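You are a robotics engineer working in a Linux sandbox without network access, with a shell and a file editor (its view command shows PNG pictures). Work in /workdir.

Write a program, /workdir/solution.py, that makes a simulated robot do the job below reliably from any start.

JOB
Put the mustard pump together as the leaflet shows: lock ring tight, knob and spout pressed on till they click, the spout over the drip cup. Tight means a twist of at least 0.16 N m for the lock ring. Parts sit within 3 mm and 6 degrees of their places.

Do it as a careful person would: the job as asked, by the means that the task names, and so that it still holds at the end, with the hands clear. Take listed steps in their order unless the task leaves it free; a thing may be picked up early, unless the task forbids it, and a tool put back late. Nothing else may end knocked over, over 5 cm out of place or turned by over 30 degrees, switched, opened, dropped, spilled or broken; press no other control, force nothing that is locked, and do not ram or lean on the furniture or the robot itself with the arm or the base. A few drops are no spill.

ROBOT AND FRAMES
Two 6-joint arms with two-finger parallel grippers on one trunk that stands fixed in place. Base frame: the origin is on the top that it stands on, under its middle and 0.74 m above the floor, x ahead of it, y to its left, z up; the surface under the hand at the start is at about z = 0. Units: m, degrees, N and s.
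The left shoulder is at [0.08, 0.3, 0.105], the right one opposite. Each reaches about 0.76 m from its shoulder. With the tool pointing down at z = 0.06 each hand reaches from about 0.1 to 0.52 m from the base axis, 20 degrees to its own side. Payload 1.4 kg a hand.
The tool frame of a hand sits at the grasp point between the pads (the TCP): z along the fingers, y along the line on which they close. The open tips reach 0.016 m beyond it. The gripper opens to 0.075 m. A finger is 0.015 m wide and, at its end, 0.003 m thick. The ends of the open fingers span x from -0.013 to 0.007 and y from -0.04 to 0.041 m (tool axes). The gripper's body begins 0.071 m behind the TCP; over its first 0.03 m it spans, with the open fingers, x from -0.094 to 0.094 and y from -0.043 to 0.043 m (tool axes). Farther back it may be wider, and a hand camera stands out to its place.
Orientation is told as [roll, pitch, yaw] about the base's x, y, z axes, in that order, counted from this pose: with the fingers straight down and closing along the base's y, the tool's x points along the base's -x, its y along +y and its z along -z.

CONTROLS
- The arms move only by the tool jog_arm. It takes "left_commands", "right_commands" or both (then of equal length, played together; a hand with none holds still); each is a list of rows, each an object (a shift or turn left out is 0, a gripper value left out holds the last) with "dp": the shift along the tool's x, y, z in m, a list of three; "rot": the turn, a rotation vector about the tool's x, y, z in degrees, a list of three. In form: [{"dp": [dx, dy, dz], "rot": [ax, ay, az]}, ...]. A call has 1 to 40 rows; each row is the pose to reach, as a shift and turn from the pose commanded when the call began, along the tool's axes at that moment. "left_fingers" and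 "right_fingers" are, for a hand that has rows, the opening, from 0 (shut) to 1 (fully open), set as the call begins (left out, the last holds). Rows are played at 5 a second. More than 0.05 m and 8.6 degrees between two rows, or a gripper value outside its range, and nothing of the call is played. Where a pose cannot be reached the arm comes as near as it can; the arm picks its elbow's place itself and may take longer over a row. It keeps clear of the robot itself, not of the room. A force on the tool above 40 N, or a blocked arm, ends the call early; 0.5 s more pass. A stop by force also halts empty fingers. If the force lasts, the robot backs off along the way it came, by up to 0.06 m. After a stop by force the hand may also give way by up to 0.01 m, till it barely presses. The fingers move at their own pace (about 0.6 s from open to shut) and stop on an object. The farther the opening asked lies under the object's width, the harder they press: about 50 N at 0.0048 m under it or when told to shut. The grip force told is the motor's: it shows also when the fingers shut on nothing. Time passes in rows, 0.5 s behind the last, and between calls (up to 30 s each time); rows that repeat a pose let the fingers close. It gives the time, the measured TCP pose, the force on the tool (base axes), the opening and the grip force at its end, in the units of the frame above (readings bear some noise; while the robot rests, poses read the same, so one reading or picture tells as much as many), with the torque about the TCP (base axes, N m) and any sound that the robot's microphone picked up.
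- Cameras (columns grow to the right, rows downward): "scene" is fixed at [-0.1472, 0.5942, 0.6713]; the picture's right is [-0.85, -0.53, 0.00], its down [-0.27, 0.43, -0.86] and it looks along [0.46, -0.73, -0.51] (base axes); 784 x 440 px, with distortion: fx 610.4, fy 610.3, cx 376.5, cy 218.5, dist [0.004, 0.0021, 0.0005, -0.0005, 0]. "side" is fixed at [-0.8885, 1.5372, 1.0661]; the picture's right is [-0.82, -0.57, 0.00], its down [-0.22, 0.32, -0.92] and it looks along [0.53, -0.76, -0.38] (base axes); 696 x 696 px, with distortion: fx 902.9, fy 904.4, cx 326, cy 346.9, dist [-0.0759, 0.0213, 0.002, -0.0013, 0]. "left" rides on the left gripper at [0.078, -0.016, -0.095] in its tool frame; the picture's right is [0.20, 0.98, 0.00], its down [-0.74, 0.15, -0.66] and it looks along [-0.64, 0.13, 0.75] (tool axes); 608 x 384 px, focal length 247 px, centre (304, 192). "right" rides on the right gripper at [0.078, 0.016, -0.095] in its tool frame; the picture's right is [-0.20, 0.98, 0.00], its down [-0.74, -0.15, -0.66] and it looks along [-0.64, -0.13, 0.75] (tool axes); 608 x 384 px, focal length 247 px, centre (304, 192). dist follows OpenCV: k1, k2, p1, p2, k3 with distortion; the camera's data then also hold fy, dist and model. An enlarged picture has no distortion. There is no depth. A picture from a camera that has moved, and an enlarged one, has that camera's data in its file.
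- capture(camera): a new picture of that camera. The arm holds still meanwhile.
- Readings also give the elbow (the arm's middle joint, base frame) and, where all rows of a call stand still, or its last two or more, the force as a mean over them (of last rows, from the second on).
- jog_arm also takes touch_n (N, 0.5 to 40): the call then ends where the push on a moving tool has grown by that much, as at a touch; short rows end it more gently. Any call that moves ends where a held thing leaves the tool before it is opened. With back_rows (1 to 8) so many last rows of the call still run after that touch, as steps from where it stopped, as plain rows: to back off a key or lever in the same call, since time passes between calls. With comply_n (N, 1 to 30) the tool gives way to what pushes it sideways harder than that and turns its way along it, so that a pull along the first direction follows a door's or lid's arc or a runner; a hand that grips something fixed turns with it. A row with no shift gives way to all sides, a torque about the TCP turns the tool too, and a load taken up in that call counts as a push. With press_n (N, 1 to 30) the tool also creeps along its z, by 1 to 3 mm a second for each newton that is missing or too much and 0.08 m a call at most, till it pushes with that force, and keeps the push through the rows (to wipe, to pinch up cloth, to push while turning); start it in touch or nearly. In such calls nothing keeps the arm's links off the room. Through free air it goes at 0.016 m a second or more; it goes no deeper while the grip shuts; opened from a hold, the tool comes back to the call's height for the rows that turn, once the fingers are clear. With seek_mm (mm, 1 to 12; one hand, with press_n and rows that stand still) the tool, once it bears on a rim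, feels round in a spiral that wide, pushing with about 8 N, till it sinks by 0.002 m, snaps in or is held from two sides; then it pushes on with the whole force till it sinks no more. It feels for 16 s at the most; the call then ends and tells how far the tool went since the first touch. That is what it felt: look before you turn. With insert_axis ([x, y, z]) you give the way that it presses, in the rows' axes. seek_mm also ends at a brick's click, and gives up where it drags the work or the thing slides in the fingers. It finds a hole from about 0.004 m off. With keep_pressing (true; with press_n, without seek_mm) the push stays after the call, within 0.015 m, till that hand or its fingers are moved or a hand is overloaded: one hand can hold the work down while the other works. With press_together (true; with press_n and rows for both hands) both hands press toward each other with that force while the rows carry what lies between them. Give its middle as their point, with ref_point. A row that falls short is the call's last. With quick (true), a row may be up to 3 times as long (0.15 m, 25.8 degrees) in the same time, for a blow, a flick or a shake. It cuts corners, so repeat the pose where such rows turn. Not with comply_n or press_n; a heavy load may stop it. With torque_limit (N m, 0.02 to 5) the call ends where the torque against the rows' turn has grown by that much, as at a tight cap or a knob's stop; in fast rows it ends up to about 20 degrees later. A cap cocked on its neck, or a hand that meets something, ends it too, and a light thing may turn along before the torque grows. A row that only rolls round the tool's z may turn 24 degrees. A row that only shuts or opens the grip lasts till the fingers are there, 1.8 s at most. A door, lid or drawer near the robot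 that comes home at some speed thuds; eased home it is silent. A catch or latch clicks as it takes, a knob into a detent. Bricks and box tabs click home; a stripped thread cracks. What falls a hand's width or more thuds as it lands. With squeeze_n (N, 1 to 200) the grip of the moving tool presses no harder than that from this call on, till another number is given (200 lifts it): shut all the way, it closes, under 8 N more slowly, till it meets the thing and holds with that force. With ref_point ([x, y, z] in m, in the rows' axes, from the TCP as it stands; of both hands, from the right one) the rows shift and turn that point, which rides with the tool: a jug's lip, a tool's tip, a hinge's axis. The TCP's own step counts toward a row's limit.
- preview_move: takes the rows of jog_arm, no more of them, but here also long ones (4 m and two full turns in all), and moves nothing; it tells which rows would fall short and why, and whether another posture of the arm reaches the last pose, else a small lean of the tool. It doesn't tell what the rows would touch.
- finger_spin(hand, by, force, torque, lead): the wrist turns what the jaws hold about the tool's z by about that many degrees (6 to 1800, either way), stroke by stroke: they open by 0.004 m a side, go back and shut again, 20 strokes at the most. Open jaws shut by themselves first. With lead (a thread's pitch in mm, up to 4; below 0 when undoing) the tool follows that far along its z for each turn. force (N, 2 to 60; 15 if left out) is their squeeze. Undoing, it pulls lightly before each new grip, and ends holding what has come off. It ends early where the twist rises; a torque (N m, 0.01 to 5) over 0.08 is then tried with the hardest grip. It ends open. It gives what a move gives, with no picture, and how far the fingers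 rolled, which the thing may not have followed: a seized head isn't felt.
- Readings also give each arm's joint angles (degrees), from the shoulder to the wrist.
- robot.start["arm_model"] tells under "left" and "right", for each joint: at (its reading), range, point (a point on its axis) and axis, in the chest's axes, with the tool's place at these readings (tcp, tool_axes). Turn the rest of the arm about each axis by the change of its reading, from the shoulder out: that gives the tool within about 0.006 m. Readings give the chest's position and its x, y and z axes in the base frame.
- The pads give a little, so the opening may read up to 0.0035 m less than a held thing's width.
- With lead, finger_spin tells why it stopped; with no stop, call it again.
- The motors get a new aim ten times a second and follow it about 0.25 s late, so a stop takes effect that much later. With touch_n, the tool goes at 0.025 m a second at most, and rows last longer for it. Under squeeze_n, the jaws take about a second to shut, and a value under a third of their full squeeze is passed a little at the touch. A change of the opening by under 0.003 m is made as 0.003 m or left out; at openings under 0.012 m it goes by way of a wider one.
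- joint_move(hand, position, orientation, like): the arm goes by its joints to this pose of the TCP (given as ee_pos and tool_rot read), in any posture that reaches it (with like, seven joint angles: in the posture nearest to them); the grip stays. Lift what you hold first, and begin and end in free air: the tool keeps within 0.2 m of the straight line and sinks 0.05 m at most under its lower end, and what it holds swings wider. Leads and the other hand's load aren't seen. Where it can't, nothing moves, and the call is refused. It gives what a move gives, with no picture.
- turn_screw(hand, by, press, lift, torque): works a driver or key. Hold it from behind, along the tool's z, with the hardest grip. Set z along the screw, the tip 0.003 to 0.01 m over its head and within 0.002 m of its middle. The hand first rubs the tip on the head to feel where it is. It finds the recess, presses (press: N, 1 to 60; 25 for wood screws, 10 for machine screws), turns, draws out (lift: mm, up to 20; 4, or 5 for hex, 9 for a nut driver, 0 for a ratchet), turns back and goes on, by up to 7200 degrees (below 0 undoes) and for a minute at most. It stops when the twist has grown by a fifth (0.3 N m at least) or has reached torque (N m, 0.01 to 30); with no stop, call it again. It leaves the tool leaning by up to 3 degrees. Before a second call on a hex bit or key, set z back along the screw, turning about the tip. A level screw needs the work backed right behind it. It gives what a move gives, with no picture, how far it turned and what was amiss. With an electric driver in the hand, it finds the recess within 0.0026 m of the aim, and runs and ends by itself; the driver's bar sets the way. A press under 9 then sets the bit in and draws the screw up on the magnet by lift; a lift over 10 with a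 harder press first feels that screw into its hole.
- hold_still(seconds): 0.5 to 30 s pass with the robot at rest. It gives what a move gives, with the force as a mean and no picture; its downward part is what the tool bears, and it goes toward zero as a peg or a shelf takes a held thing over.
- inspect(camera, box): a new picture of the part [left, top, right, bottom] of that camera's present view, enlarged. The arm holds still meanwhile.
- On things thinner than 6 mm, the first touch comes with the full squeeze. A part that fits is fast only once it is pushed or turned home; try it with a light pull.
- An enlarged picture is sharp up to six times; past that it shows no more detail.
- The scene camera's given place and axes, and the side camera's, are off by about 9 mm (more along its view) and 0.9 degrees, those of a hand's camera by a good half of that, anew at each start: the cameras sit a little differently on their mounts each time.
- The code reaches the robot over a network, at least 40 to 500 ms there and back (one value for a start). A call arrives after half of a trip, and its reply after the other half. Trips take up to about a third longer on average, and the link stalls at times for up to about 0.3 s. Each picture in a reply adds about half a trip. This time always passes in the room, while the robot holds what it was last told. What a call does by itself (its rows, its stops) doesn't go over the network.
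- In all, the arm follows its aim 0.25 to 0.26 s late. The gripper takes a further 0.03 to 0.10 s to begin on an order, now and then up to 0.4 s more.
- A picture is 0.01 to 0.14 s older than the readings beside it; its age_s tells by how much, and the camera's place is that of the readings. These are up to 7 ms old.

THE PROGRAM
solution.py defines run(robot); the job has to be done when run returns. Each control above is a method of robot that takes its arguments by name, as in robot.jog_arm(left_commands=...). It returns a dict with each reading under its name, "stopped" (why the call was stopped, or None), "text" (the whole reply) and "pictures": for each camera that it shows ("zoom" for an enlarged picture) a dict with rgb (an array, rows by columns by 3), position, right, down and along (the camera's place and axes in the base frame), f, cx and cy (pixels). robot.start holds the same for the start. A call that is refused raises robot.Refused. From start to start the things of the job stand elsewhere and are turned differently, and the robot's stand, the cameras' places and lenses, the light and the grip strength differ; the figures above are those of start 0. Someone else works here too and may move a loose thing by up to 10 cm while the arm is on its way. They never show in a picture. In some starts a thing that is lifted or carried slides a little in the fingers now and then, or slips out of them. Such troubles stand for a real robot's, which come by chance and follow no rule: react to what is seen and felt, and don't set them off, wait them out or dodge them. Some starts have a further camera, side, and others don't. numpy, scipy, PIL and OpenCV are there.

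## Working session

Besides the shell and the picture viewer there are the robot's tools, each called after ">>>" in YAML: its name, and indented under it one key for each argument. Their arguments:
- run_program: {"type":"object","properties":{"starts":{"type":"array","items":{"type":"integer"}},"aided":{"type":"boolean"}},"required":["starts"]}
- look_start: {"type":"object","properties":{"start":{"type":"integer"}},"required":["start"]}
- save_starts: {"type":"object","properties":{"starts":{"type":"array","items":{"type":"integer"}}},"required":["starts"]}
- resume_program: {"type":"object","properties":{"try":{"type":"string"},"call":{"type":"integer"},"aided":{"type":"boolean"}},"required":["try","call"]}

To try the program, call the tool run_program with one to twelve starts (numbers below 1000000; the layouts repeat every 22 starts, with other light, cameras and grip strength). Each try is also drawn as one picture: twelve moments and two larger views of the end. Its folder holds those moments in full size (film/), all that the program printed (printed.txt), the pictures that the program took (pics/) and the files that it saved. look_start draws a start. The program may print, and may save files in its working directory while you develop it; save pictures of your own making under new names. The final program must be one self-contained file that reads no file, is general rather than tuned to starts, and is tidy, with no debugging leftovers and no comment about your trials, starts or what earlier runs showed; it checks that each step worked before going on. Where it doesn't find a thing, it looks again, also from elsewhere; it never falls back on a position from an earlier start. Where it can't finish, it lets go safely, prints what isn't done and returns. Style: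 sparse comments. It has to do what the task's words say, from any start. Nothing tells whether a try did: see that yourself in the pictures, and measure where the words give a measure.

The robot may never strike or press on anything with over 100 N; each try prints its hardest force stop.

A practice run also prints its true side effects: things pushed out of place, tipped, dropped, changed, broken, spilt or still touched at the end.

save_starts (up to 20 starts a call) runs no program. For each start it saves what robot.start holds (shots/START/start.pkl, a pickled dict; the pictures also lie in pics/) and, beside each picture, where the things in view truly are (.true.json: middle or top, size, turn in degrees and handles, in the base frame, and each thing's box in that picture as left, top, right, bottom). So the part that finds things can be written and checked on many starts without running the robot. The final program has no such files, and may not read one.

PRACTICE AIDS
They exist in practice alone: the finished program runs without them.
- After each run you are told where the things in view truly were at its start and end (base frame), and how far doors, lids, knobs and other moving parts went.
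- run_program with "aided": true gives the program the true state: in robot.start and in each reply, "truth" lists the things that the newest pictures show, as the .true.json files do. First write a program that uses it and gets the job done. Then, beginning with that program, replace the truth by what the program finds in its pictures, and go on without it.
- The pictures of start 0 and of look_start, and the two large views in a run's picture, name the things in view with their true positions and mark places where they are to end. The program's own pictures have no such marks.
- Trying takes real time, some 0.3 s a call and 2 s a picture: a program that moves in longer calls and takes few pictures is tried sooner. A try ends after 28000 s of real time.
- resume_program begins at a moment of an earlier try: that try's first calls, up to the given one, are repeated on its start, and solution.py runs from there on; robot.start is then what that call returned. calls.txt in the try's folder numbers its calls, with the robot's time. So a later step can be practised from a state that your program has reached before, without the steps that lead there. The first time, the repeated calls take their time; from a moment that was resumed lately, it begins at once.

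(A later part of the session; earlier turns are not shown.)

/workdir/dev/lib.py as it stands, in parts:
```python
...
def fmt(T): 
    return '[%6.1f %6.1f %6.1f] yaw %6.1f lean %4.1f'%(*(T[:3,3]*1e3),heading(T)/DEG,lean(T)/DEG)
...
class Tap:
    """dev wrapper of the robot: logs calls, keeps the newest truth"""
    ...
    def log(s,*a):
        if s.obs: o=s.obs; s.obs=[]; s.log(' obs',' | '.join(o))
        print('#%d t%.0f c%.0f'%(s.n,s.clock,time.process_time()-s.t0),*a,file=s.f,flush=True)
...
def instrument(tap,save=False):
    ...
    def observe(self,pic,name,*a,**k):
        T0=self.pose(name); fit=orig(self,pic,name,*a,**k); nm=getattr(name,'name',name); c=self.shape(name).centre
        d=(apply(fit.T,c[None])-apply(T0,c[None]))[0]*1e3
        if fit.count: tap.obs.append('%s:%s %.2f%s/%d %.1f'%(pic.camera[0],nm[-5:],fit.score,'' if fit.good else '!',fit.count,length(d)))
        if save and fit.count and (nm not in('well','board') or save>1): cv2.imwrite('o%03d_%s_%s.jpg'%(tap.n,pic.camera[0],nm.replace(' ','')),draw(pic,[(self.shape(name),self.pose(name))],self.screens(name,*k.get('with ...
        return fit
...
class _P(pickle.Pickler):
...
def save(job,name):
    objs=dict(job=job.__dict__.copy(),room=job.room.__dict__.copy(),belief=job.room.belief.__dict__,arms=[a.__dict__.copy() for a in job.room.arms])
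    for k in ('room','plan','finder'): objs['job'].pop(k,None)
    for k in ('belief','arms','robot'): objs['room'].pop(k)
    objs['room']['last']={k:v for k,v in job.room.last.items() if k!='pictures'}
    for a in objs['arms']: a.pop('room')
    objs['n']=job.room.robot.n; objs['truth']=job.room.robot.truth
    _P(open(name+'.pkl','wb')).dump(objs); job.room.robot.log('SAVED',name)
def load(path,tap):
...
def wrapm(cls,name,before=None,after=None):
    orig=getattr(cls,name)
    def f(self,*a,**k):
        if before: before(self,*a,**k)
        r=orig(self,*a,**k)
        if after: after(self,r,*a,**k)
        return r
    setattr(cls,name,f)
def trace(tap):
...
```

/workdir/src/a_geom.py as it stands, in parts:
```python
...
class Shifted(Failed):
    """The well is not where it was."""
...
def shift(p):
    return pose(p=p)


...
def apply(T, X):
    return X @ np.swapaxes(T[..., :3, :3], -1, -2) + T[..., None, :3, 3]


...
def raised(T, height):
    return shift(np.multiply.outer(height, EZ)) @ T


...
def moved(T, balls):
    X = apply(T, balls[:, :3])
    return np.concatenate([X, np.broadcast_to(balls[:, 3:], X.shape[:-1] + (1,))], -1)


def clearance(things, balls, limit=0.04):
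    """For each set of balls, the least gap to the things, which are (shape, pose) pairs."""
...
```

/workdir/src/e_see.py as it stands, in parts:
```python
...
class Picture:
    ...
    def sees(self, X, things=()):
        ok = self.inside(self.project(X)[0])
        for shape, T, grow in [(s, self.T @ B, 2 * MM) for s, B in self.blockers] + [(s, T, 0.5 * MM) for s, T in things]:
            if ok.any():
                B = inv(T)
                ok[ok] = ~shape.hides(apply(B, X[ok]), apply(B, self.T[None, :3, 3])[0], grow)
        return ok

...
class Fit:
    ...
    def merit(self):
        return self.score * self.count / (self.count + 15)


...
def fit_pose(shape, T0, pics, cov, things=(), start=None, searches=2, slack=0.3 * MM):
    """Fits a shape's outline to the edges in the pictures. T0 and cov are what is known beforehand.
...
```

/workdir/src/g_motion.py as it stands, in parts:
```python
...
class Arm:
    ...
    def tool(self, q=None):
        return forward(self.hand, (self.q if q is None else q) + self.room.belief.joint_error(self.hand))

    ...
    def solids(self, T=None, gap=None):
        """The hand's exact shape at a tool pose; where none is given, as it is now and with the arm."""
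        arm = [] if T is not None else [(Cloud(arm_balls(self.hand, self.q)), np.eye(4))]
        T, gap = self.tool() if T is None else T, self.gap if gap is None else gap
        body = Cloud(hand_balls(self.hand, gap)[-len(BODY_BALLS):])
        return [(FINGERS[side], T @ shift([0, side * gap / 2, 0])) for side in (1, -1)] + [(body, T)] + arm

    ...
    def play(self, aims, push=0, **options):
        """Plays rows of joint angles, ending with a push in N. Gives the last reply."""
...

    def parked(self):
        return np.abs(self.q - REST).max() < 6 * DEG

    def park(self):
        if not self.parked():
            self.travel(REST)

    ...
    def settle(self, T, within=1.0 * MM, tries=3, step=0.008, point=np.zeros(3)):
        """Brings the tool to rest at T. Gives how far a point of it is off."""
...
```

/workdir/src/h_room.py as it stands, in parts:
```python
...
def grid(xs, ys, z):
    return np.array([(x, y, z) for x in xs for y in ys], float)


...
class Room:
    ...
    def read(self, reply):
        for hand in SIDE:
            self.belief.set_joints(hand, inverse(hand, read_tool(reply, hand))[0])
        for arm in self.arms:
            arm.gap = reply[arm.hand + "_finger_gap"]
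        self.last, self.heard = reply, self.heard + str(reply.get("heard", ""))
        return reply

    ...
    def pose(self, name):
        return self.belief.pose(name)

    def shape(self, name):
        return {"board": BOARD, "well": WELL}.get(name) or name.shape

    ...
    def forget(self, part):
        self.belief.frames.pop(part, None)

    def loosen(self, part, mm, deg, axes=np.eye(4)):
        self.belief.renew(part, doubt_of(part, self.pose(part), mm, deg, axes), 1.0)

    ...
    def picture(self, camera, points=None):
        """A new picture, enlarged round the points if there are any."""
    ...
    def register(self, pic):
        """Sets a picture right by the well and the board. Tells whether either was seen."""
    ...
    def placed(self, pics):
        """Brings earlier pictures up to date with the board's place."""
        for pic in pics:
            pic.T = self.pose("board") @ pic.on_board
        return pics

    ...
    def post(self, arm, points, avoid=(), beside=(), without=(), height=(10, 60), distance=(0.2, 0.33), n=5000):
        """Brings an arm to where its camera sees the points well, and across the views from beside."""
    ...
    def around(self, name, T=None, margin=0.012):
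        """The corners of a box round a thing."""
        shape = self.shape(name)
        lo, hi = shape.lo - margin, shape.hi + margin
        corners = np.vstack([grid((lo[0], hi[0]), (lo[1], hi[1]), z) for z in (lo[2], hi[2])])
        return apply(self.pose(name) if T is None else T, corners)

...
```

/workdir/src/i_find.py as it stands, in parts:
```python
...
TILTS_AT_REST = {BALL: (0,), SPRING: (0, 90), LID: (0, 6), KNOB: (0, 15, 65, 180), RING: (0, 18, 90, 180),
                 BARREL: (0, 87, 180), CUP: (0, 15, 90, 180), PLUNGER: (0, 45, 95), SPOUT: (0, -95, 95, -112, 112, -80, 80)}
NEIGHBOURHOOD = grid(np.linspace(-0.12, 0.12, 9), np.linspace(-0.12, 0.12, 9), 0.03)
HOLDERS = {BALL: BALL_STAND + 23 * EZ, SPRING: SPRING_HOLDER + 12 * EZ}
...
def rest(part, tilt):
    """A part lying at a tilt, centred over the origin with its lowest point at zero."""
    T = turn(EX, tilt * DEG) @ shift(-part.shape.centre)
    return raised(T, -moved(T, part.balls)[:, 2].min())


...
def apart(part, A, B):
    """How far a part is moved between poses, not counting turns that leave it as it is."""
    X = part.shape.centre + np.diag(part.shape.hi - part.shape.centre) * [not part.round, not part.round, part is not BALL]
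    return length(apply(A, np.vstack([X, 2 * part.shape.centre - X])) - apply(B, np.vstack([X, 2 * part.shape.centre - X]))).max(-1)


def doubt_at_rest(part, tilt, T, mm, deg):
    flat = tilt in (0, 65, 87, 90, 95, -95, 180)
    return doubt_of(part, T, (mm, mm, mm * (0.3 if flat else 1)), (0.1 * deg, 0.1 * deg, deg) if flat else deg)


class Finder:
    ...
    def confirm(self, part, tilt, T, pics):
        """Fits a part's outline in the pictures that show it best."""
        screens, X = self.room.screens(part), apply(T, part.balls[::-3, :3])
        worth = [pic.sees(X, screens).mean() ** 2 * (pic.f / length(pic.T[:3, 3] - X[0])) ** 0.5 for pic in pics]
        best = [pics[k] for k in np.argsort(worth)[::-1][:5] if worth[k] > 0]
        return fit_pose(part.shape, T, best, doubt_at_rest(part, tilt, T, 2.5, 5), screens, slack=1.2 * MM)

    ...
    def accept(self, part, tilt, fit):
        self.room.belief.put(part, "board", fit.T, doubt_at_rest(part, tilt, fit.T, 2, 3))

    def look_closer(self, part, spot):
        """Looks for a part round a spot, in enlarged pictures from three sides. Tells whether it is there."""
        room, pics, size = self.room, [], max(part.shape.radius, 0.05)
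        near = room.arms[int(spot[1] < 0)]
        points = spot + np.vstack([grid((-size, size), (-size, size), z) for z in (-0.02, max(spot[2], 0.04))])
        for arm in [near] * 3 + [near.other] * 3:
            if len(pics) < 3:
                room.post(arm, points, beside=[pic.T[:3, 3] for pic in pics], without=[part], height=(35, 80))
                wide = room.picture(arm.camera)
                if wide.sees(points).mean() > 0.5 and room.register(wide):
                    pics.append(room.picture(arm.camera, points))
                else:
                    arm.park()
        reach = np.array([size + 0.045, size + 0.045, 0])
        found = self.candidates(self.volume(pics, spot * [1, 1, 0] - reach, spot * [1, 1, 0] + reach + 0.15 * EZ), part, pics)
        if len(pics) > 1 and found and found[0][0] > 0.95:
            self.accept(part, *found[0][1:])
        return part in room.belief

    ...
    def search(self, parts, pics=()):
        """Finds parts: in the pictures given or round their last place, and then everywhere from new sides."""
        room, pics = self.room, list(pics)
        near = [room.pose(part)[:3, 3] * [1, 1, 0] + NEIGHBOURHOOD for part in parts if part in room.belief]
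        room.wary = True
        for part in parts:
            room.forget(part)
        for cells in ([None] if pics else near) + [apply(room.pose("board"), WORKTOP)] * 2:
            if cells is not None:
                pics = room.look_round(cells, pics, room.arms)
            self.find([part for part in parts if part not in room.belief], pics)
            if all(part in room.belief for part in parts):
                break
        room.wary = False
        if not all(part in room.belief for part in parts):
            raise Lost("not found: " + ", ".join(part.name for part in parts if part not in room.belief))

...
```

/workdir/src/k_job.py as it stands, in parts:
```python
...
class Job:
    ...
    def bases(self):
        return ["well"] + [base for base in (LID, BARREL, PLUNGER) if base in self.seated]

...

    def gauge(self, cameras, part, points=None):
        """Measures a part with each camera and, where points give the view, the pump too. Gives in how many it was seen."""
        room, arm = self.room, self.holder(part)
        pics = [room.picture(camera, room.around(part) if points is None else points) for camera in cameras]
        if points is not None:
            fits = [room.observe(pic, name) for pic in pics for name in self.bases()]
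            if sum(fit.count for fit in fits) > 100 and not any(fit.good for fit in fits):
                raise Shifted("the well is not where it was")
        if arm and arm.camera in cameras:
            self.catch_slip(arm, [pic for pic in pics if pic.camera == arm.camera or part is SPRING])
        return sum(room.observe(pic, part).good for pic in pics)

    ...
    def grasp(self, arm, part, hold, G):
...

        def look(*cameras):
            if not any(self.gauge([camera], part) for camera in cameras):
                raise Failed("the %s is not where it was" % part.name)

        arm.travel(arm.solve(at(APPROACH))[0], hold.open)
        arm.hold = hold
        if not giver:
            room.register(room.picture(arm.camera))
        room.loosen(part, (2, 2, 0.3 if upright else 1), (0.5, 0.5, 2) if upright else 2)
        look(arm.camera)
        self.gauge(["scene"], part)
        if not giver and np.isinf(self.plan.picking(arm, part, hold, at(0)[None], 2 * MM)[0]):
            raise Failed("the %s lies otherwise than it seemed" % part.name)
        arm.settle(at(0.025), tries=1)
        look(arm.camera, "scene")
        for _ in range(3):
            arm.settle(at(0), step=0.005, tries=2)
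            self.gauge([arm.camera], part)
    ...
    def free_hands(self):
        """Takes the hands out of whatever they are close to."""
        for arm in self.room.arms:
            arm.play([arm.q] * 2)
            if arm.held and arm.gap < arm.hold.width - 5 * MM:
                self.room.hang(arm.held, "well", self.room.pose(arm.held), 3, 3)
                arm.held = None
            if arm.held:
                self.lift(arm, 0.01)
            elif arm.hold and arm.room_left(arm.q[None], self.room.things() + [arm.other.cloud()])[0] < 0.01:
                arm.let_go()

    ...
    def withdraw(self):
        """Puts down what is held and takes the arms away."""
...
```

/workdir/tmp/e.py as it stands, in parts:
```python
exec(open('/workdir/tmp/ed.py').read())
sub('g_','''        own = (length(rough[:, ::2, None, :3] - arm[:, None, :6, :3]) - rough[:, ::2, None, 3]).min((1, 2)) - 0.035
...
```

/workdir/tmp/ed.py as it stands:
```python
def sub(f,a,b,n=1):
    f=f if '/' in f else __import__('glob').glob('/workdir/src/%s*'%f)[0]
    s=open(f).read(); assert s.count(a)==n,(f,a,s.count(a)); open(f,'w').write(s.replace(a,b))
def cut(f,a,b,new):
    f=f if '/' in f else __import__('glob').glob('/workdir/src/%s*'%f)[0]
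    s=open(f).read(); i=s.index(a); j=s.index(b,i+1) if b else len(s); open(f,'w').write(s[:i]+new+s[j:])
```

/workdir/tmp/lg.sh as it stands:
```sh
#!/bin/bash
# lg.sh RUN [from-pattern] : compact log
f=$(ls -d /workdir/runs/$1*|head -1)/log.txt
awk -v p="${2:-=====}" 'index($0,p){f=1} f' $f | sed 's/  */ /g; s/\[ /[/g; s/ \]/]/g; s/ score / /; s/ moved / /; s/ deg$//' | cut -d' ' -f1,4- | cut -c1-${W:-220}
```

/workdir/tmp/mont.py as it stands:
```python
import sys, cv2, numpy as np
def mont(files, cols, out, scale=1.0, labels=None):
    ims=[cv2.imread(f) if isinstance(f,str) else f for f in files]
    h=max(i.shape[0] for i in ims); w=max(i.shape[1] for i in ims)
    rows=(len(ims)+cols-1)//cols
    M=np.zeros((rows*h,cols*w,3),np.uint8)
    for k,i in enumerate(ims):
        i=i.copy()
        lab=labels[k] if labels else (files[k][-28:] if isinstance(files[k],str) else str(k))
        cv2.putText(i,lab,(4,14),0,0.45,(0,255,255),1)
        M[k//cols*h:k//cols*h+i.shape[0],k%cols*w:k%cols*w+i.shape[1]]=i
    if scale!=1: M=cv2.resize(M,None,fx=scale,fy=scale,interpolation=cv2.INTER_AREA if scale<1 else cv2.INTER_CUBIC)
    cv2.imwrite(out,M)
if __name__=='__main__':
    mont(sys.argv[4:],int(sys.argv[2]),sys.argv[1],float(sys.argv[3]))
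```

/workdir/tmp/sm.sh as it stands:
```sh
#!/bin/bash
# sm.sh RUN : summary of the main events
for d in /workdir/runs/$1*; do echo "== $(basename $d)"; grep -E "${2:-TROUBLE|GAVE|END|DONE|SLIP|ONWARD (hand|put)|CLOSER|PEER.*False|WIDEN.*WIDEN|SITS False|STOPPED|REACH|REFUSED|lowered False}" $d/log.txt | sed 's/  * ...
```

```bash
cd /workdir && W=200 tmp/lg.sh 053_start27 | awk '{n=substr($1,2)+0} (n>=96&&n<=150)' | grep -v settle | cut -c1-200; W=200 tmp/lg.sh 053_start27 | awk '{n=substr($1,2)+0} (n>=376&&n<=428)' | cut -c1-160
```

```text
#99 obs r:well 0.41!/170 3.9 | l:well 0.64/92 4.9 | s:well 0.61/140 1.3 | r:p cup 0.77/152 0.1 | l:p cup 0.51!/12 4.9 | s:p cup 0.55!/9 2.8
#104 obs r:well 0.37!/124 3.6 | l:well 0.57/98 0.3 | r:p cup 0.67/152 0.1 | l:p cup 0.57/27 3.1
#109 obs r:well 0.24!/151 0.7 | l:well 0.57/98 0.3 | r:p cup 0.60/152 0.0 | l:p cup 0.58/27 3.5
#114 obs r:well 0.22!/143 2.3 | l:well 0.59/98 0.3 | r:p cup 0.51/152 0.1 | l:p cup 0.53/21 4.2
#116 obs r:well 0.20!/151 3.2 | l:well 0.60/99 0.2 | r:p cup 0.47/152 0.1 | l:p cup 0.40!/13 4.4
#116 lower aside 0.9 h 12.5 end 0.0
#117 glide r z 58.7 [1.31 -0.16 5.88] F [0.6, 2.8, 3.6] T [-0.03, 0.11, -0.02]
#119 glide r z 55.7 [5.03 0.78 8.27] F [-0.1, 0.0, 5.6] T [0.03, 0.1, 0.0]
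#121 glide r z 51.2 [6.7 0.42 12.26] F [-2.6, -0.9, 8.3] T [-0.04, 0.17, -0.01]
#122 lowered False aside 10.5 h 3.8
#122 TROUBLE Failed the drip cup does not go in truth [0.239, -0.202, 0.048] yaw 43.0 tilt 1 well [0.29, -0.205] -90.0
#125 glide r z 77.6 [0.33 -0.22 0.22] F [0.1, -1.7, -1.9] T [-0.01, -0.01, 0.04]
#125 ONWARD place 2.9
#126 travel r [53 -25 132 69 97 -94] [0.13 -0.8 -0.84]
#127 travel l [18 -5 117 71 29 -34] [0.85 -0.98 0.51]
#133 obs r:well 0.31!/182 4.7 | l:well 0.61/262 0.6 | s:well 0.66/134 1.2 | r:p cup 0.60/150 0.9 | WIDEN | l:p cup 0.60/89 8.6 | s:p cup 0.57!/9 0.2
#136 obs r:well 0.66/125 4.2 | l:well 0.57/218 0.6 | r:p cup 0.74/151 0.4 | l:p cup 0.87/73 1.2
#138 obs r:well 0.63/169 1.9 | l:well 0.59/212 0.5 | r:p cup 0.77/151 0.3 | l:p cup 0.92/64 0.8
#138 lower aside 0.8 h 11.6 end 0.0
#139 glide r z 58.4 [-0.75 -0.53 1.15] F [2.3, -0.6, 0.0] T [-0.01, 0.07, 0.02]
#140 glide r z 55.4 [-0.36 -0.54 4.04] F [0.7, 1.5, 2.5] T [0.0, 0.13, 0.0]
#140 lowered True aside 0.6 h 0.0
#142 grip r 53.3 0.0
#143 glide r z 108.6 [-2.15 0.18 -0.09] F [0.2, -0.1, -2.6] T [0.05, -0.03, -0.03]
#146 obs r:well 0.72/153 2.3 | l:well 0.61/177 1.7 | s:well 0.74/139 1.9 | r:p cup 0.85/158 1.0 | l:p cup 0.94/139 0.3
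#146 SITS True aside 1.0 h 0.1
#146 DONE drip cup [-104.7 -0.9 12.1] yaw -100.0 lean 0.5 truth [0.22, -0.205, 0.04] yaw 44.0 tilt 0 well [0.29, -0.205] -90.0
#146 SAVED s_dripcup
#146 ===== lid
#146 GRASP lid right 0 tilt 23 [398.1 37.6 12.8] yaw 8.7 lean 0.9
#147 travel r [45 32 71 51 86 -4] [-2.35 -0.1 6.04]
#377 obs r:ball 0.92/100 3.0
#377 settle r [-0.41 -6.91 7.99] off [1. 1.2 0.5 -1.4 -0.3 0.] dq [-0.7 -0.8 -0.5 1. 0.4 -0.] q [-26. 21. 116. 60. 57. 58.] [-4.7, -5.9, 10.4]
#380 obs r:ball 0.95/100 2.9
#380 settle r [1.13 -7.53 8.97] off [2. 2.5 1.2 -2.5 -0.9 -0.] dq [-0.7 -1. -0.5 1. 0.4 0.1] q [-26. 21. 116. 59. 57. 59.] [-9.2, -9.0, 15.6]
#383 obs r:ball 0.92/100 1.2
#383 settle r [0.76 -6.86 9.13] off [2.5 2.5 1.7 -2.5 -1.4 -0.2] dq [-0.9 -1.9 -0.4 1.2 0.4 0.1] q [-26. 21. 117. 59. 57. 59.] [-10.0, -11.9, 20.2]
#384 obs r:ball 0.97/100 1.3
#384 TROUBLE Failed the hand does not get to the ball truth [0.338, -0.281, 0.019] yaw 80.0 tilt 29 well [0.29, -0.205] -90.0
#388 grip r 30.2 0.0
#389 glide r z 80.1 [2.13 15.38 -11.73] F [-0.5, 1.4, 1.5] T [-0.01, 0.02, 0.02]
#390 obs r:ball 1.00/100 3.5
#390 GRASP ball right 0 tilt 38 [327.2 -296.4 10.5] yaw -0.0 lean 0.0
#391 travel r [-36 9 125 58 54 70] [-1.62 16.07 -15.01]
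#395 obs r:well 0.59/155 3.0 | r:board 0.71/90 3.0 | r:well 0.66/147 0.2 | r:ball 0.98/89 1.9
#395 settle r [-1.52 5.2 -3.93] off [0.7 0.8 -0. -0.4 -0.4 0.] dq [0.4 0.6 0.3 -0.3 -0.4 -0.3] q [-31. 10. 129. 50. 53. 74.] [-0.3, 1.2, -1.1]
#398 obs r:ball 0.99/100 1.7
#398 settle r [7.66 -2.05 3.08] off [0.9 0.8 0.4 -0.4 0.2 -0.1] dq [0.1 -0.2 -0.1 -1.1 -0.6 0.5] q [-28. 10. 132. 41. 52. 79.] [-2.0, -4.4, 2.8]
#401 obs r:ball 0.98/100 2.0
#401 settle r [5.43 -1.34 3.12] off [0.9 1. 0.6 0.4 0.9 -0.6] dq [-0. -0.2 -0.1 -0.6 -0.5 0.3] q [-29. 10. 132. 41. 52. 79.] [-3.5, -1.3, 5.2]
#404 obs r:ball 0.93/100 0.8
#404 settle r [4.78 -1.51 3.53] off [0.9 1.2 0.9 0.9 1.6 -0.8] dq [-0. -0.1 -0.2 -0.3 -0.5 0.] q [-29. 10. 132. 42. 52. 78.] [-0.8, -2.8, 7.0]
#405 obs r:ball 0.99/100 1.1
#405 TROUBLE Failed the hand does not get to the ball truth [0.341, -0.282, 0.019] yaw 82.0 tilt 1 well [0.29, -0.205] -90.0
#409 grip r 30.6 0.0
#410 glide r z 70.8 [-11.26 8.15 -9.23] F [0.5, 1.0, 0.4] T [0.02, 0.02, 0.0]
#411 obs r:ball 0.99/100 1.9
#411 GRASP ball right 0 tilt 37 [328.7 -295.0 8.8] yaw -0.0 lean 0.0
#412 travel r [-35 8 124 57 54 70] [-9.36 6.37 -7.24]
#416 obs r:well 0.67/161 2.9 | r:board 0.73/102 1.6 | r:well 0.68/151 0.1 | r:ball 1.00/100 0.7
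#416 settle r [-7.91 3.27 -8.33] off [0.3 0.1 0.3 -0.1 0.2 -0.2] dq [0.2 0.2 0.8 -0.3 0.7 -0.1] q [-32. 10. 129. 50. 55. 74.] [-1.2, 0.1, -1.6]
#419 obs r:ball 1.00/100 1.6
#419 settle r [-1.78 -0.49 3.64] off [0.8 0.6 0.3 -1. 0.6 0.] dq [-0.3 -0.3 -0. 0.7 -0.3 -0.2] q [-29. 11. 131. 44. 52. 78.] [-3.8, -4.2, 4.3]
#422 obs r:ball 1.00/100 0.8
#422 settle r [-1.04 -0.31 3.92] off [1.2 0.9 0.4 -1.8 1. 0.3] dq [-0.3 -0.3 -0.1 0.6 -0.3 -0.2] q [-29. 11. 131. 44. 52. 78.] [-6.5, -6.6, 7.3]
#425 obs r:ball 0.92/100 0.5
#425 settle r [-0.81 -0.44 3.83] off [1.5 1.4 0.5 -2.5 1.4 0.5]
#427 obs r:ball 0.99/100 0.3
#427 grip r 12.6 18.2
#428 glide r z 74.9 [3.25 3.15 -8.01] F [1.3, -3.2, 0.8] T [0.08, 0.03, 0.01]
```

```bash
cd /workdir && cat > tmp/e1.py <<'E'
exec(open('/workdir/tmp/ed.py').read())
sub('g_','''    def parked(self):''','''    def relax(self):
        """Stops pressing on anything, and forgets the offsets that a blocked move may have taught."""
        self.aim, self.offset, self.friction = self.aim + self.offset, np.zeros(6), FRICTION
        self.play([self.q] * 2)

    def parked(self):''')
sub('k_','''            arm.play([arm.q] * 2)
            if arm.held and''','''            arm.relax()
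            if arm.held and''')
sub('k_','''        if points is not None:
            fits = [room.observe(pic, name) for pic in pics for name in self.bases()]
            if sum(fit.count for fit in fits) > 100 and not any(fit.good for fit in fits):
                raise Shifted("the well is not where it was")
''','''        if points is not None:
            self.check_well(pics)
''')
sub('k_','''    def gauge(self, cameras''','''    def check_well(self, pics, least=0.42):
        fits = [self.room.observe(pic, name) for pic in pics for name in self.bases()]
        if sum(fit.count for fit in fits) > 100 and not any(fit.score > least and fit.count > 20 for fit in fits):
            raise Shifted("the well is not where it was")

    def gauge(self, cameras''')
sub('k_','''            room.register(room.picture(arm.camera))
        room.loosen(part, (2, 2''','''            self.look_about(arm)
        room.loosen(part, (2, 2''')
sub('k_','''        room.register(room.picture(arm.camera))
        self.gauge([arm.camera, "scene"], part)
        arm.settle(tool(0.008)''','''        self.look_about(arm)
        self.gauge([arm.camera, "scene"], part)
        arm.settle(tool(0.008)''')
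sub('k_','''    def gauge(self, cameras''','''    def look_about(self, arm):
        """Sets a hand right by the board before it goes down, and makes sure that the well has stayed."""
        self.room.register(self.room.picture(arm.camera))
        self.check_well([self.room.picture("scene", self.room.around("well"))], 0.3)

    def gauge(self, cameras''')
cut('i_','    def look_closer(self, part, spot):','        reach = np.array([size + 0.045','''    def close_ups(self, part, points):
        """Enlarged pictures of the points from up to three sides."""
        room, pics = self.room, []
        near = room.arms[int(points[:, 1].mean() < 0)]
        for arm in [near] * 3 + [near.other] * 3:
            if len(pics) < 3:
                room.post(arm, points, beside=[pic.T[:3, 3] for pic in pics], without=[part], height=(35, 80))
                wide = room.picture(arm.camera)
                if wide.sees(points).mean() > 0.5 and room.register(wide):
                    pics.append(room.picture(arm.camera, points))
                else:
                    arm.park()
        return room.placed(pics)

    def look_on_well(self, part):
        """Tries a part's outline all over the well's foot and the lid, where its colour doesn't tell it apart."""
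        room = self.room
        for ledge in LEDGES:
            spots, screens, fits = apply(room.pose("well"), ledge), room.screens(part), []
            pics = self.close_ups(part, spots + 0.02 * EZ * (np.arange(len(spots)) % 3)[:, None])
            for tilt in set(TILTS_AT_REST[part]) & LEVEL:
                Ts = np.vstack(shift(spots)[:, None] @ SPINS[::36 if part.round and tilt % 180 == 0 else 2]) @ rest(part, tilt)
                for T in Ts[clearance(room.solids(part), moved(raised(Ts, 0.007), part.balls)) > -0.005]:
                    fits.append((tilt, fit_pose(part.shape, T, pics[:1], doubt_at_rest(part, tilt, T, 5, 6), screens, searches=1)))
            fits = [(tilt, self.confirm(part, tilt, fit.T, pics)) for tilt, fit in sorted(fits, key=lambda f: -f[1].merit())[:30]]
            if fits and max(fit.merit() for tilt, fit in fits) > 0.5:
                return self.accept(part, *max(fits, key=lambda f: f[1].merit()))

    def look_closer(self, part, spot):
        """Looks for a part round a spot. Tells whether it is there."""
        room, size = self.room, max(part.shape.radius, 0.05)
        pics = self.close_ups(part, spot + np.vstack([grid((-size, size), (-size, size), z) for z in (-0.02, max(spot[2], 0.04))]))
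''')
sub('i_','''    flat = tilt in (0, 65, 87, 90, 95, -95, 180)
''','''    flat = tilt in LEVEL
''')
sub('i_','''NEIGHBOURHOOD = ''','''LEVEL = {0, 65, 87, 90, 95, -95, 180}
LEDGES = [grid(np.linspace(-0.145, -0.075, 6), np.linspace(-0.064, 0.064, 9), 0.012),
          grid(np.linspace(-0.06, 0.06, 9), np.linspace(-0.05, 0.05, 8), 0.134)]
NEIGHBOURHOOD = ''')
sub('i_','''                break
        room.wary = False
''','''                break
        if len(parts) == 1 and parts[0] not in room.belief:
            self.look_on_well(parts[0])
        room.wary = False
''')
E
python3 tmp/e1.py && sed -n '/def close_ups/,/def find(/p' src/i_find.py | tail -12; cat > solution.py <<'E'
exec(open('/workdir/dev/lib.py').read())
def run(robot):
    tap=Tap(robot); instrument(tap,True); trace(tap); job=load('/workdir/runs/053_start29/s_held432.pkl',tap)
    room=job.room; room.read(robot.start); tap.n=571
    for a in room.arms: a.held=None; a.adrift=True; a.aim=a.q
    room.forget(SPRING)
    wrapm(Finder,'confirm',after=lambda s,r,p,t,T,pics: tap.log('CONF',t,'%.2f %d'%(r.score,r.count),fmt(r.T)))
    def cu(s,r,p,pts): _P(open('cu%d.pkl'%tap.n,'wb')).dump(r); save(job,'cj%d'%tap.n)
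    wrapm(Finder,'close_ups',after=cu)
    job.finder.look_on_well(SPRING)
    tap.log('RES',SPRING in room.belief and fmt(room.pose(SPRING)))
    if SPRING in room.belief: job.fit(SPRING)
    job.withdraw()
E
```

```text
    def look_closer(self, part, spot):
        """Looks for a part round a spot. Tells whether it is there."""
        room, size = self.room, max(part.shape.radius, 0.05)
        pics = self.close_ups(part, spot + np.vstack([grid((-size, size), (-size, size), z) for z in (-0.02, max(spot[2], 0.04))]))
        reach = np.array([size + 0.045, size + 0.045, 0])
        found = self.candidates(self.volume(pics, spot * [1, 1, 0] - reach, spot * [1, 1, 0] + reach + 0.15 * EZ), part, pics)
        if len(pics) > 1 and found and found[0][0] > 0.95:
            self.accept(part, *found[0][1:])
        return part in room.belief

    def find(self, parts, pics):
```

>>> resume_program:
  try: "053_start29"
  call: 577
  aided: true

```text
start 29: the program ran to its end; ended at 5052 s after 1357 calls; force stops 0; side effects: none; picture: runs/054_start29/film.png
truly, at the start (base frame, m): drip cup middle [0.477, -0.441, 0.028], turned -61.0 degrees; pump lid middle [0.463, 0.118, 0.029], turned -19.0 degrees; pump barrel middle [0.305, 0.049, 0.076], turned 117.0 degrees; valve ball middle [0.29, -0.27, 0.03], turned 90.0 degrees; pump spring middle [0.39, -0.03, 0.057], turned -90.0 degrees; pump plunger middle [0.505, -0.177, 0.052], turned -90.0 degrees; lock ring middle [0.254, -0.335, 0.024], turned -7.0 degrees; pump knob middle [0.37, -0.41, 0.028], turned -90.0 degrees; pump spout middle [0.494, -0.33, 0.021], turned -16.0 degrees; red napkin middle [0.481, 0.326, 0.018], its own corners [[0.499, 0.319, 0.008], [0.533, 0.245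, 0.01], [0.459, 0.211, 0.001], [0.379, 0.428, 0.001]], 33% lying open; mustard well middle [0.34, -0.155, 0.077], turned -90.0 degrees; blue drying board middle [0.375, -0.155, 0.019], turned -90.0 degrees; blue peg tin middle [0.27, 0.39, 0.015], turned -90.0 degrees; pump leaflet middle [0.659, -0.151, 0.133], turned -90.0 degrees; green fry carton middle [0.37, 0.59, 0.012], turned -90.0 degrees; yellow t-shirt middle [0.341, -0.632, 0.032], its own corners (two of the hem, then the upper outer ends) [[0.345, -0.711, 0.001], [0.337, -0.639, 0.001], [0.439, -0.583, 0.001], [0.264, -0.687, 0.001]], the middle of its top edge [0.363, -0.548, 0.005], 21% lying open
truly, at the end (base frame, m): drip cup middle [0.306, -0.182, 0.04], turned 20.0 degrees; pump lid middle [0.409, -0.171, 0.151], turned -84.0 degrees; pump barrel middle [0.428, -0.168, 0.112], turned 96.0 degrees; valve ball middle [0.428, -0.168, 0.061], turned 107.0 degrees; pump spring middle [0.428, -0.168, 0.104], turned -120.0 degrees; pump plunger middle [0.512, -0.179, 0.052], turned -88.0 degrees; lock ring middle [0.254, -0.335, 0.024], turned -7.0 degrees; pump knob middle [0.37, -0.41, 0.028], turned -90.0 degrees; pump spout middle [0.494, -0.33, 0.021], turned -16.0 degrees; yellow t-shirt middle [0.341, -0.632, 0.032], its own corners (two of the hem, then the upper outer ends) [[0.345, -0.711, 0.001], [0.337, -0.639, 0.001], [0.439, -0.583, 0.001], [0.264, -0.687, 0.001]], the middle of its top edge [0.363, -0.548, 0.005], 21% lying open; green fry carton middle [0.37, 0.59, 0.012], turned -90.0 degrees; pizza box lid flap middle [0.285, 0.675, 0.002], turned to 0.0 degrees (shut 90.0, open 0.0); red fry carton middle [0.21, 0.59, 0.012], turned -90.0 degrees; pizza box left lid wing middle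 [0.393, 0.785, 0.002], turned to 0.0 degrees (shut 90.0, open 0.0); blue peg tin middle [0.27, 0.39, 0.015], turned -90.0 degrees; pizza box lid middle [0.285, 0.788, 0.002], turned to 0.0 degrees (shut 90.0, open 0.0)
truly, parts that move: pizza box lid flap turns from 90 (shut) to 0 (open) degrees: 0 at the start, 0 to 0 on the way, 0 at the end; pizza box left lid wing turns from 90 (shut) to 0 (open) degrees: 0 at the start, 0 to 0 on the way, 0 at the end; pizza box lid turns from 90 (shut) to 0 (open) degrees: 0 at the start, 0 to 0 on the way, 0 at the end
```

```bash
cd /workdir; grep -E "CONF|RES" runs/054_start29/log.txt | head -64 | sort -k6,6r | head -8 | cut -c1-120; W=175 tmp/sm.sh 054_start29 'TROUBLE|GAVE|FOUND|CLOSER.*True|SITS|lowered|GRASP|DONE|STOPPED|RES' | sed 's/truth//; s/yaw/y/g'
```

```text
#581 t1406 c33 RES [ 296.9  -81.6   34.4] yaw  157.2 lean 90.2
#581 t1406 c30 CONF 90 0.88 951 [ 331.7    1.1   34.6] yaw  -22.9 lean 90.0
#581 t1406 c30 CONF 90 0.88 983 [ 296.9  -81.6   34.4] yaw  157.2 lean 90.2
#581 t1406 c30 CONF 90 0.87 950 [ 331.0    1.3   34.5] yaw  -22.4 lean 90.0
#581 t1406 c30 CONF 90 0.81 1067 [ 328.7   -5.8   34.0] yaw  -22.8 lean 89.8
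#581 t1406 c31 CONF 90 0.77 777 [ 327.4   10.5   34.8] yaw  -16.8 lean 90.1
#581 t1406 c31 CONF 90 0.74 902 [ 297.3  -82.2   34.7] yaw  162.5 lean 89.9
#581 t1406 c31 CONF 90 0.72 1195 [ 325.7  -12.9   34.1] yaw  -22.5 lean 89.8
== 054_start29
#581 RES [296.9 -81.6 34.4] y 157.2 lean 90.2
#581 GRASP spring left 0 tilt 32 [296.9 -81.6 34.4] y 157.2 lean 90.2
#598 TROUBLE Failed the hand does not get to the spring  [.315, -.047, .034] y -23.0 tilt 90 well [.397, -.133] -105.0
#745 FOUND [('ring', [314, -41, 35], 90)]
#745 GRASP spring right 0 tilt 0 [296.3 -82.0 34.9] y 156.7 lean 90.1
#764 TROUBLE Failed the hand does not get to the spring  [.315, -.047, .034] y -23.0 tilt 90 well [.397, -.133] -105.0
#906 FOUND [('ring', [314, -41, 35], 90)]
#906 GRASP spring right 0 tilt 46 [331.9 .5 34.8] y -23.5 lean 90.0
#923 TROUBLE Failed the hand does not get to the spring  [.315, -.047, .034] y -23.0 tilt 90 well [.397, -.133] -105.0
#1067 FOUND [('ring', [313, -41, 35], 90)]
#1067 GRASP spring left 0 tilt 32 [296.3 -82.3 34.9] y 157.6 lean 90.1
#1083 TROUBLE Failed the hand does not get to the spring  [.315, -.047, .034] y -23.0 tilt 90 well [.397, -.133] -105.0
#1226 FOUND [('ring', [314, -41, 35], 90)]
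#1226 GRASP spring right 0 tilt 40 [296.3 -82.4 34.9] y 157.1 lean 90.0
#1242 TROUBLE Failed the hand does not get to the spring  [.315, -.047, .034] y -23.0 tilt 90 well [.397, -.133] -105.0
#1388 FOUND [('ring', [314, -41, 34], 90)]
#1388 GRASP spring left 0 tilt 12 [331.4 .2 34.4] y -23.0 lean 89.9
#1405 TROUBLE Failed the hand does not get to the spring  [.315, -.047, .034] y -23.0 tilt 90 well [.397, -.133] -105.0
#1553 FOUND [('ring', [314, -41, 35], 90)]
#1553 GRASP spring left 0 tilt 30 [295.9 -82.5 35.0] y 156.6 lean 90.0
#1571 TROUBLE Failed the hand does not get to the spring  [.315, -.047, .034] y -23.0 tilt 90 well [.397, -.133] -105.0
#1712 FOUND [('ring', [314, -41, 35], 90)]
#1712 GRASP spring right 0 tilt 0 [296.2 -82.5 34.6] y 156.9 lean 90.1
#1730 TROUBLE Failed the hand does not get to the spring  [.315, -.047, .034] y -23.0 tilt 90 well [.397, -.133] -105.0
#1810 CLOSER spring True
#1810 FOUND [('ring', [228, -237, 23], 90)]
#1810 GRASP spring right 0 tilt 31 [223.6 -281.4 22.9] y 175.1 lean 89.6
#1814 TROUBLE Shifted the well is not where it was  [.23, -.238, .022] y 175.0 tilt 90 well [.375, -.174] -84.0
#1849 CLOSER spring True
#1849 FOUND [('ring', [228, -236, 23], 90)]
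#1849 GRASP spring right 0 tilt 8 [223.8 -281.2 23.0] y 174.4 lean 90.2
#1860 STOPPED stopped in row 13 (right hand): the held thing left the tool; the commanded pose is now th
#1860 TROUBLE Stopped the right arm was stopped: stopped in row 13 (right hand): the held thing left the tool; the commanded pose is now the measured one  [.231, -.237, .
#1885 CLOSER spring True
#1885 FOUND [('ring', [228, -236, 22], 90)]
#1885 GRASP spring right 0 tilt 18 [233.9 -191.0 22.1] y -7.8 lean 90.4
#1917 lowered True aside .6 h 65.4
#1922 SITS True aside 2.9 h .1
#1922 DONE spring [16.7 -.8 47.1] y -.0 lean .5  [.428, -.168, .104] y -120.0 tilt 0 well [.375, -.174] -84.0
#1928 t5052 c647
```

```bash
cd /workdir && ls src runs | tail -40 && wc src/*.py && W=170 tmp/lg.sh 054_start29 | awk '{n=substr($1,2)+0} n>=570&&n<=610'
```

```text
045_start25
046_start111
046_start114
046_start115
046_start116
046_start117
047_start112
047_start122
049_start135
049_start140
049_start141
049_start142
050_start156
050_start157
050_start171
050_start175
050_start177
050_start180
051_start142
052_start27
052_start28
052_start29
052_start30
053_start27
053_start28
053_start29
054_start29

src:
a_geom.py
b_parts.py
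c_arm.py
d_hand.py
e_see.py
f_belief.py
g_motion.py
h_room.py
i_find.py
j_plan.py
k_job.py
   321   1905  13419 src/a_geom.py
   125   1000   7207 src/b_parts.py
    50    410   2415 src/c_arm.py
    70    533   3432 src/d_hand.py
   182   1241   8747 src/e_see.py
    82    448   3329 src/f_belief.py
   260   1719  14147 src/g_motion.py
   307   1908  16449 src/h_room.py
   286   2299  17498 src/i_find.py
   222   1586  13319 src/j_plan.py
   411   2149  19666 src/k_job.py
  2316  15198 119628 total
#581 ===== spring
#581 GRASP spring left 0 tilt 32 [296.9 -81.6 34.4] yaw 157.2 lean 90.2
#583 travel l [31 14 109 42 61 100] [0.43 -0.91 0.22]
#588 obs l:well 0.64/168 1.9 | l:board 0.92/177 0.8 | l:well 0.62/175 0.2 | s:well 0.68/265 0.1 | s:lid 0.72/159 0.3 | s:arrel 0.67/69 0.2 | l:pring 0.63/500 0.5 | s:prin
#588 settle l [0.4 1.52 2.17] off [0.1 -0.1 -0. -0. -0.3 0.1]
#591 obs l:pring 0.64/498 1.6
#591 settle l [-0.28 6.62 10.07] off [0.9 1.2 0.3 -2.1 0.1 0.6] dq [-0.6 -0.9 -0.2 1.6 -0.3 -0.3] q [34. 18. 112. 34. 61. 103.] [-1.0, 9.5, 8.6]
#594 obs l:pring 0.60/498 1.4
#594 settle l [-0.13 6.89 9.7] off [1.7 2.4 0.5 -2.5 0.4 0.9] dq [-0.6 -0.9 -0.2 2.5 -0.3 -0.2] q [34. 18. 112. 33. 61. 104.] [1.0, 13.4, 13.4]
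#597 obs l:pring 0.57/498 1.2
#597 settle l [-0.29 6.9 9.46] off [2.5 2.5 0.7 -2.5 0.9 1.2] dq [-0.7 -1.5 -0.2 2.5 -0.4 -0.2] q [34. 19. 112. 33. 61. 104.] [-2.2, 18.2, 15.9]
#598 obs l:pring 0.58/497 1.4
#598 TROUBLE Failed the hand does not get to the spring truth [0.315, -0.047, 0.034] yaw -23.0 tilt 90 well [0.397, -0.133] -105.0
#601 grip l 37.0 0.0
#602 glide l z 97.2 [-3.32 -0.57 -7.11] F [2.5, -1.1, -0.3] T [0.1, 0.02, 0.02]
#605 obs l:pring 0.61!/499 3.2
#605 travel l [30 4 80 66 70 106] [0.67 1.66 -4.83]
#607 obs l:well 0.55/241 2.5 | l:board 0.91/224 1.3 | l:well 0.55/231 0.1
#607 travel l [75 -11 94 62 107 99] [0.44 1.48 2.5]
#609 obs l:well 0.53/238 4.3 | l:board 0.57/319 0.3 | l:well 0.55/264 0.4
#609 travel l [66 -3 76 57 84 90] [-2.34 -0.38 2.58]
```

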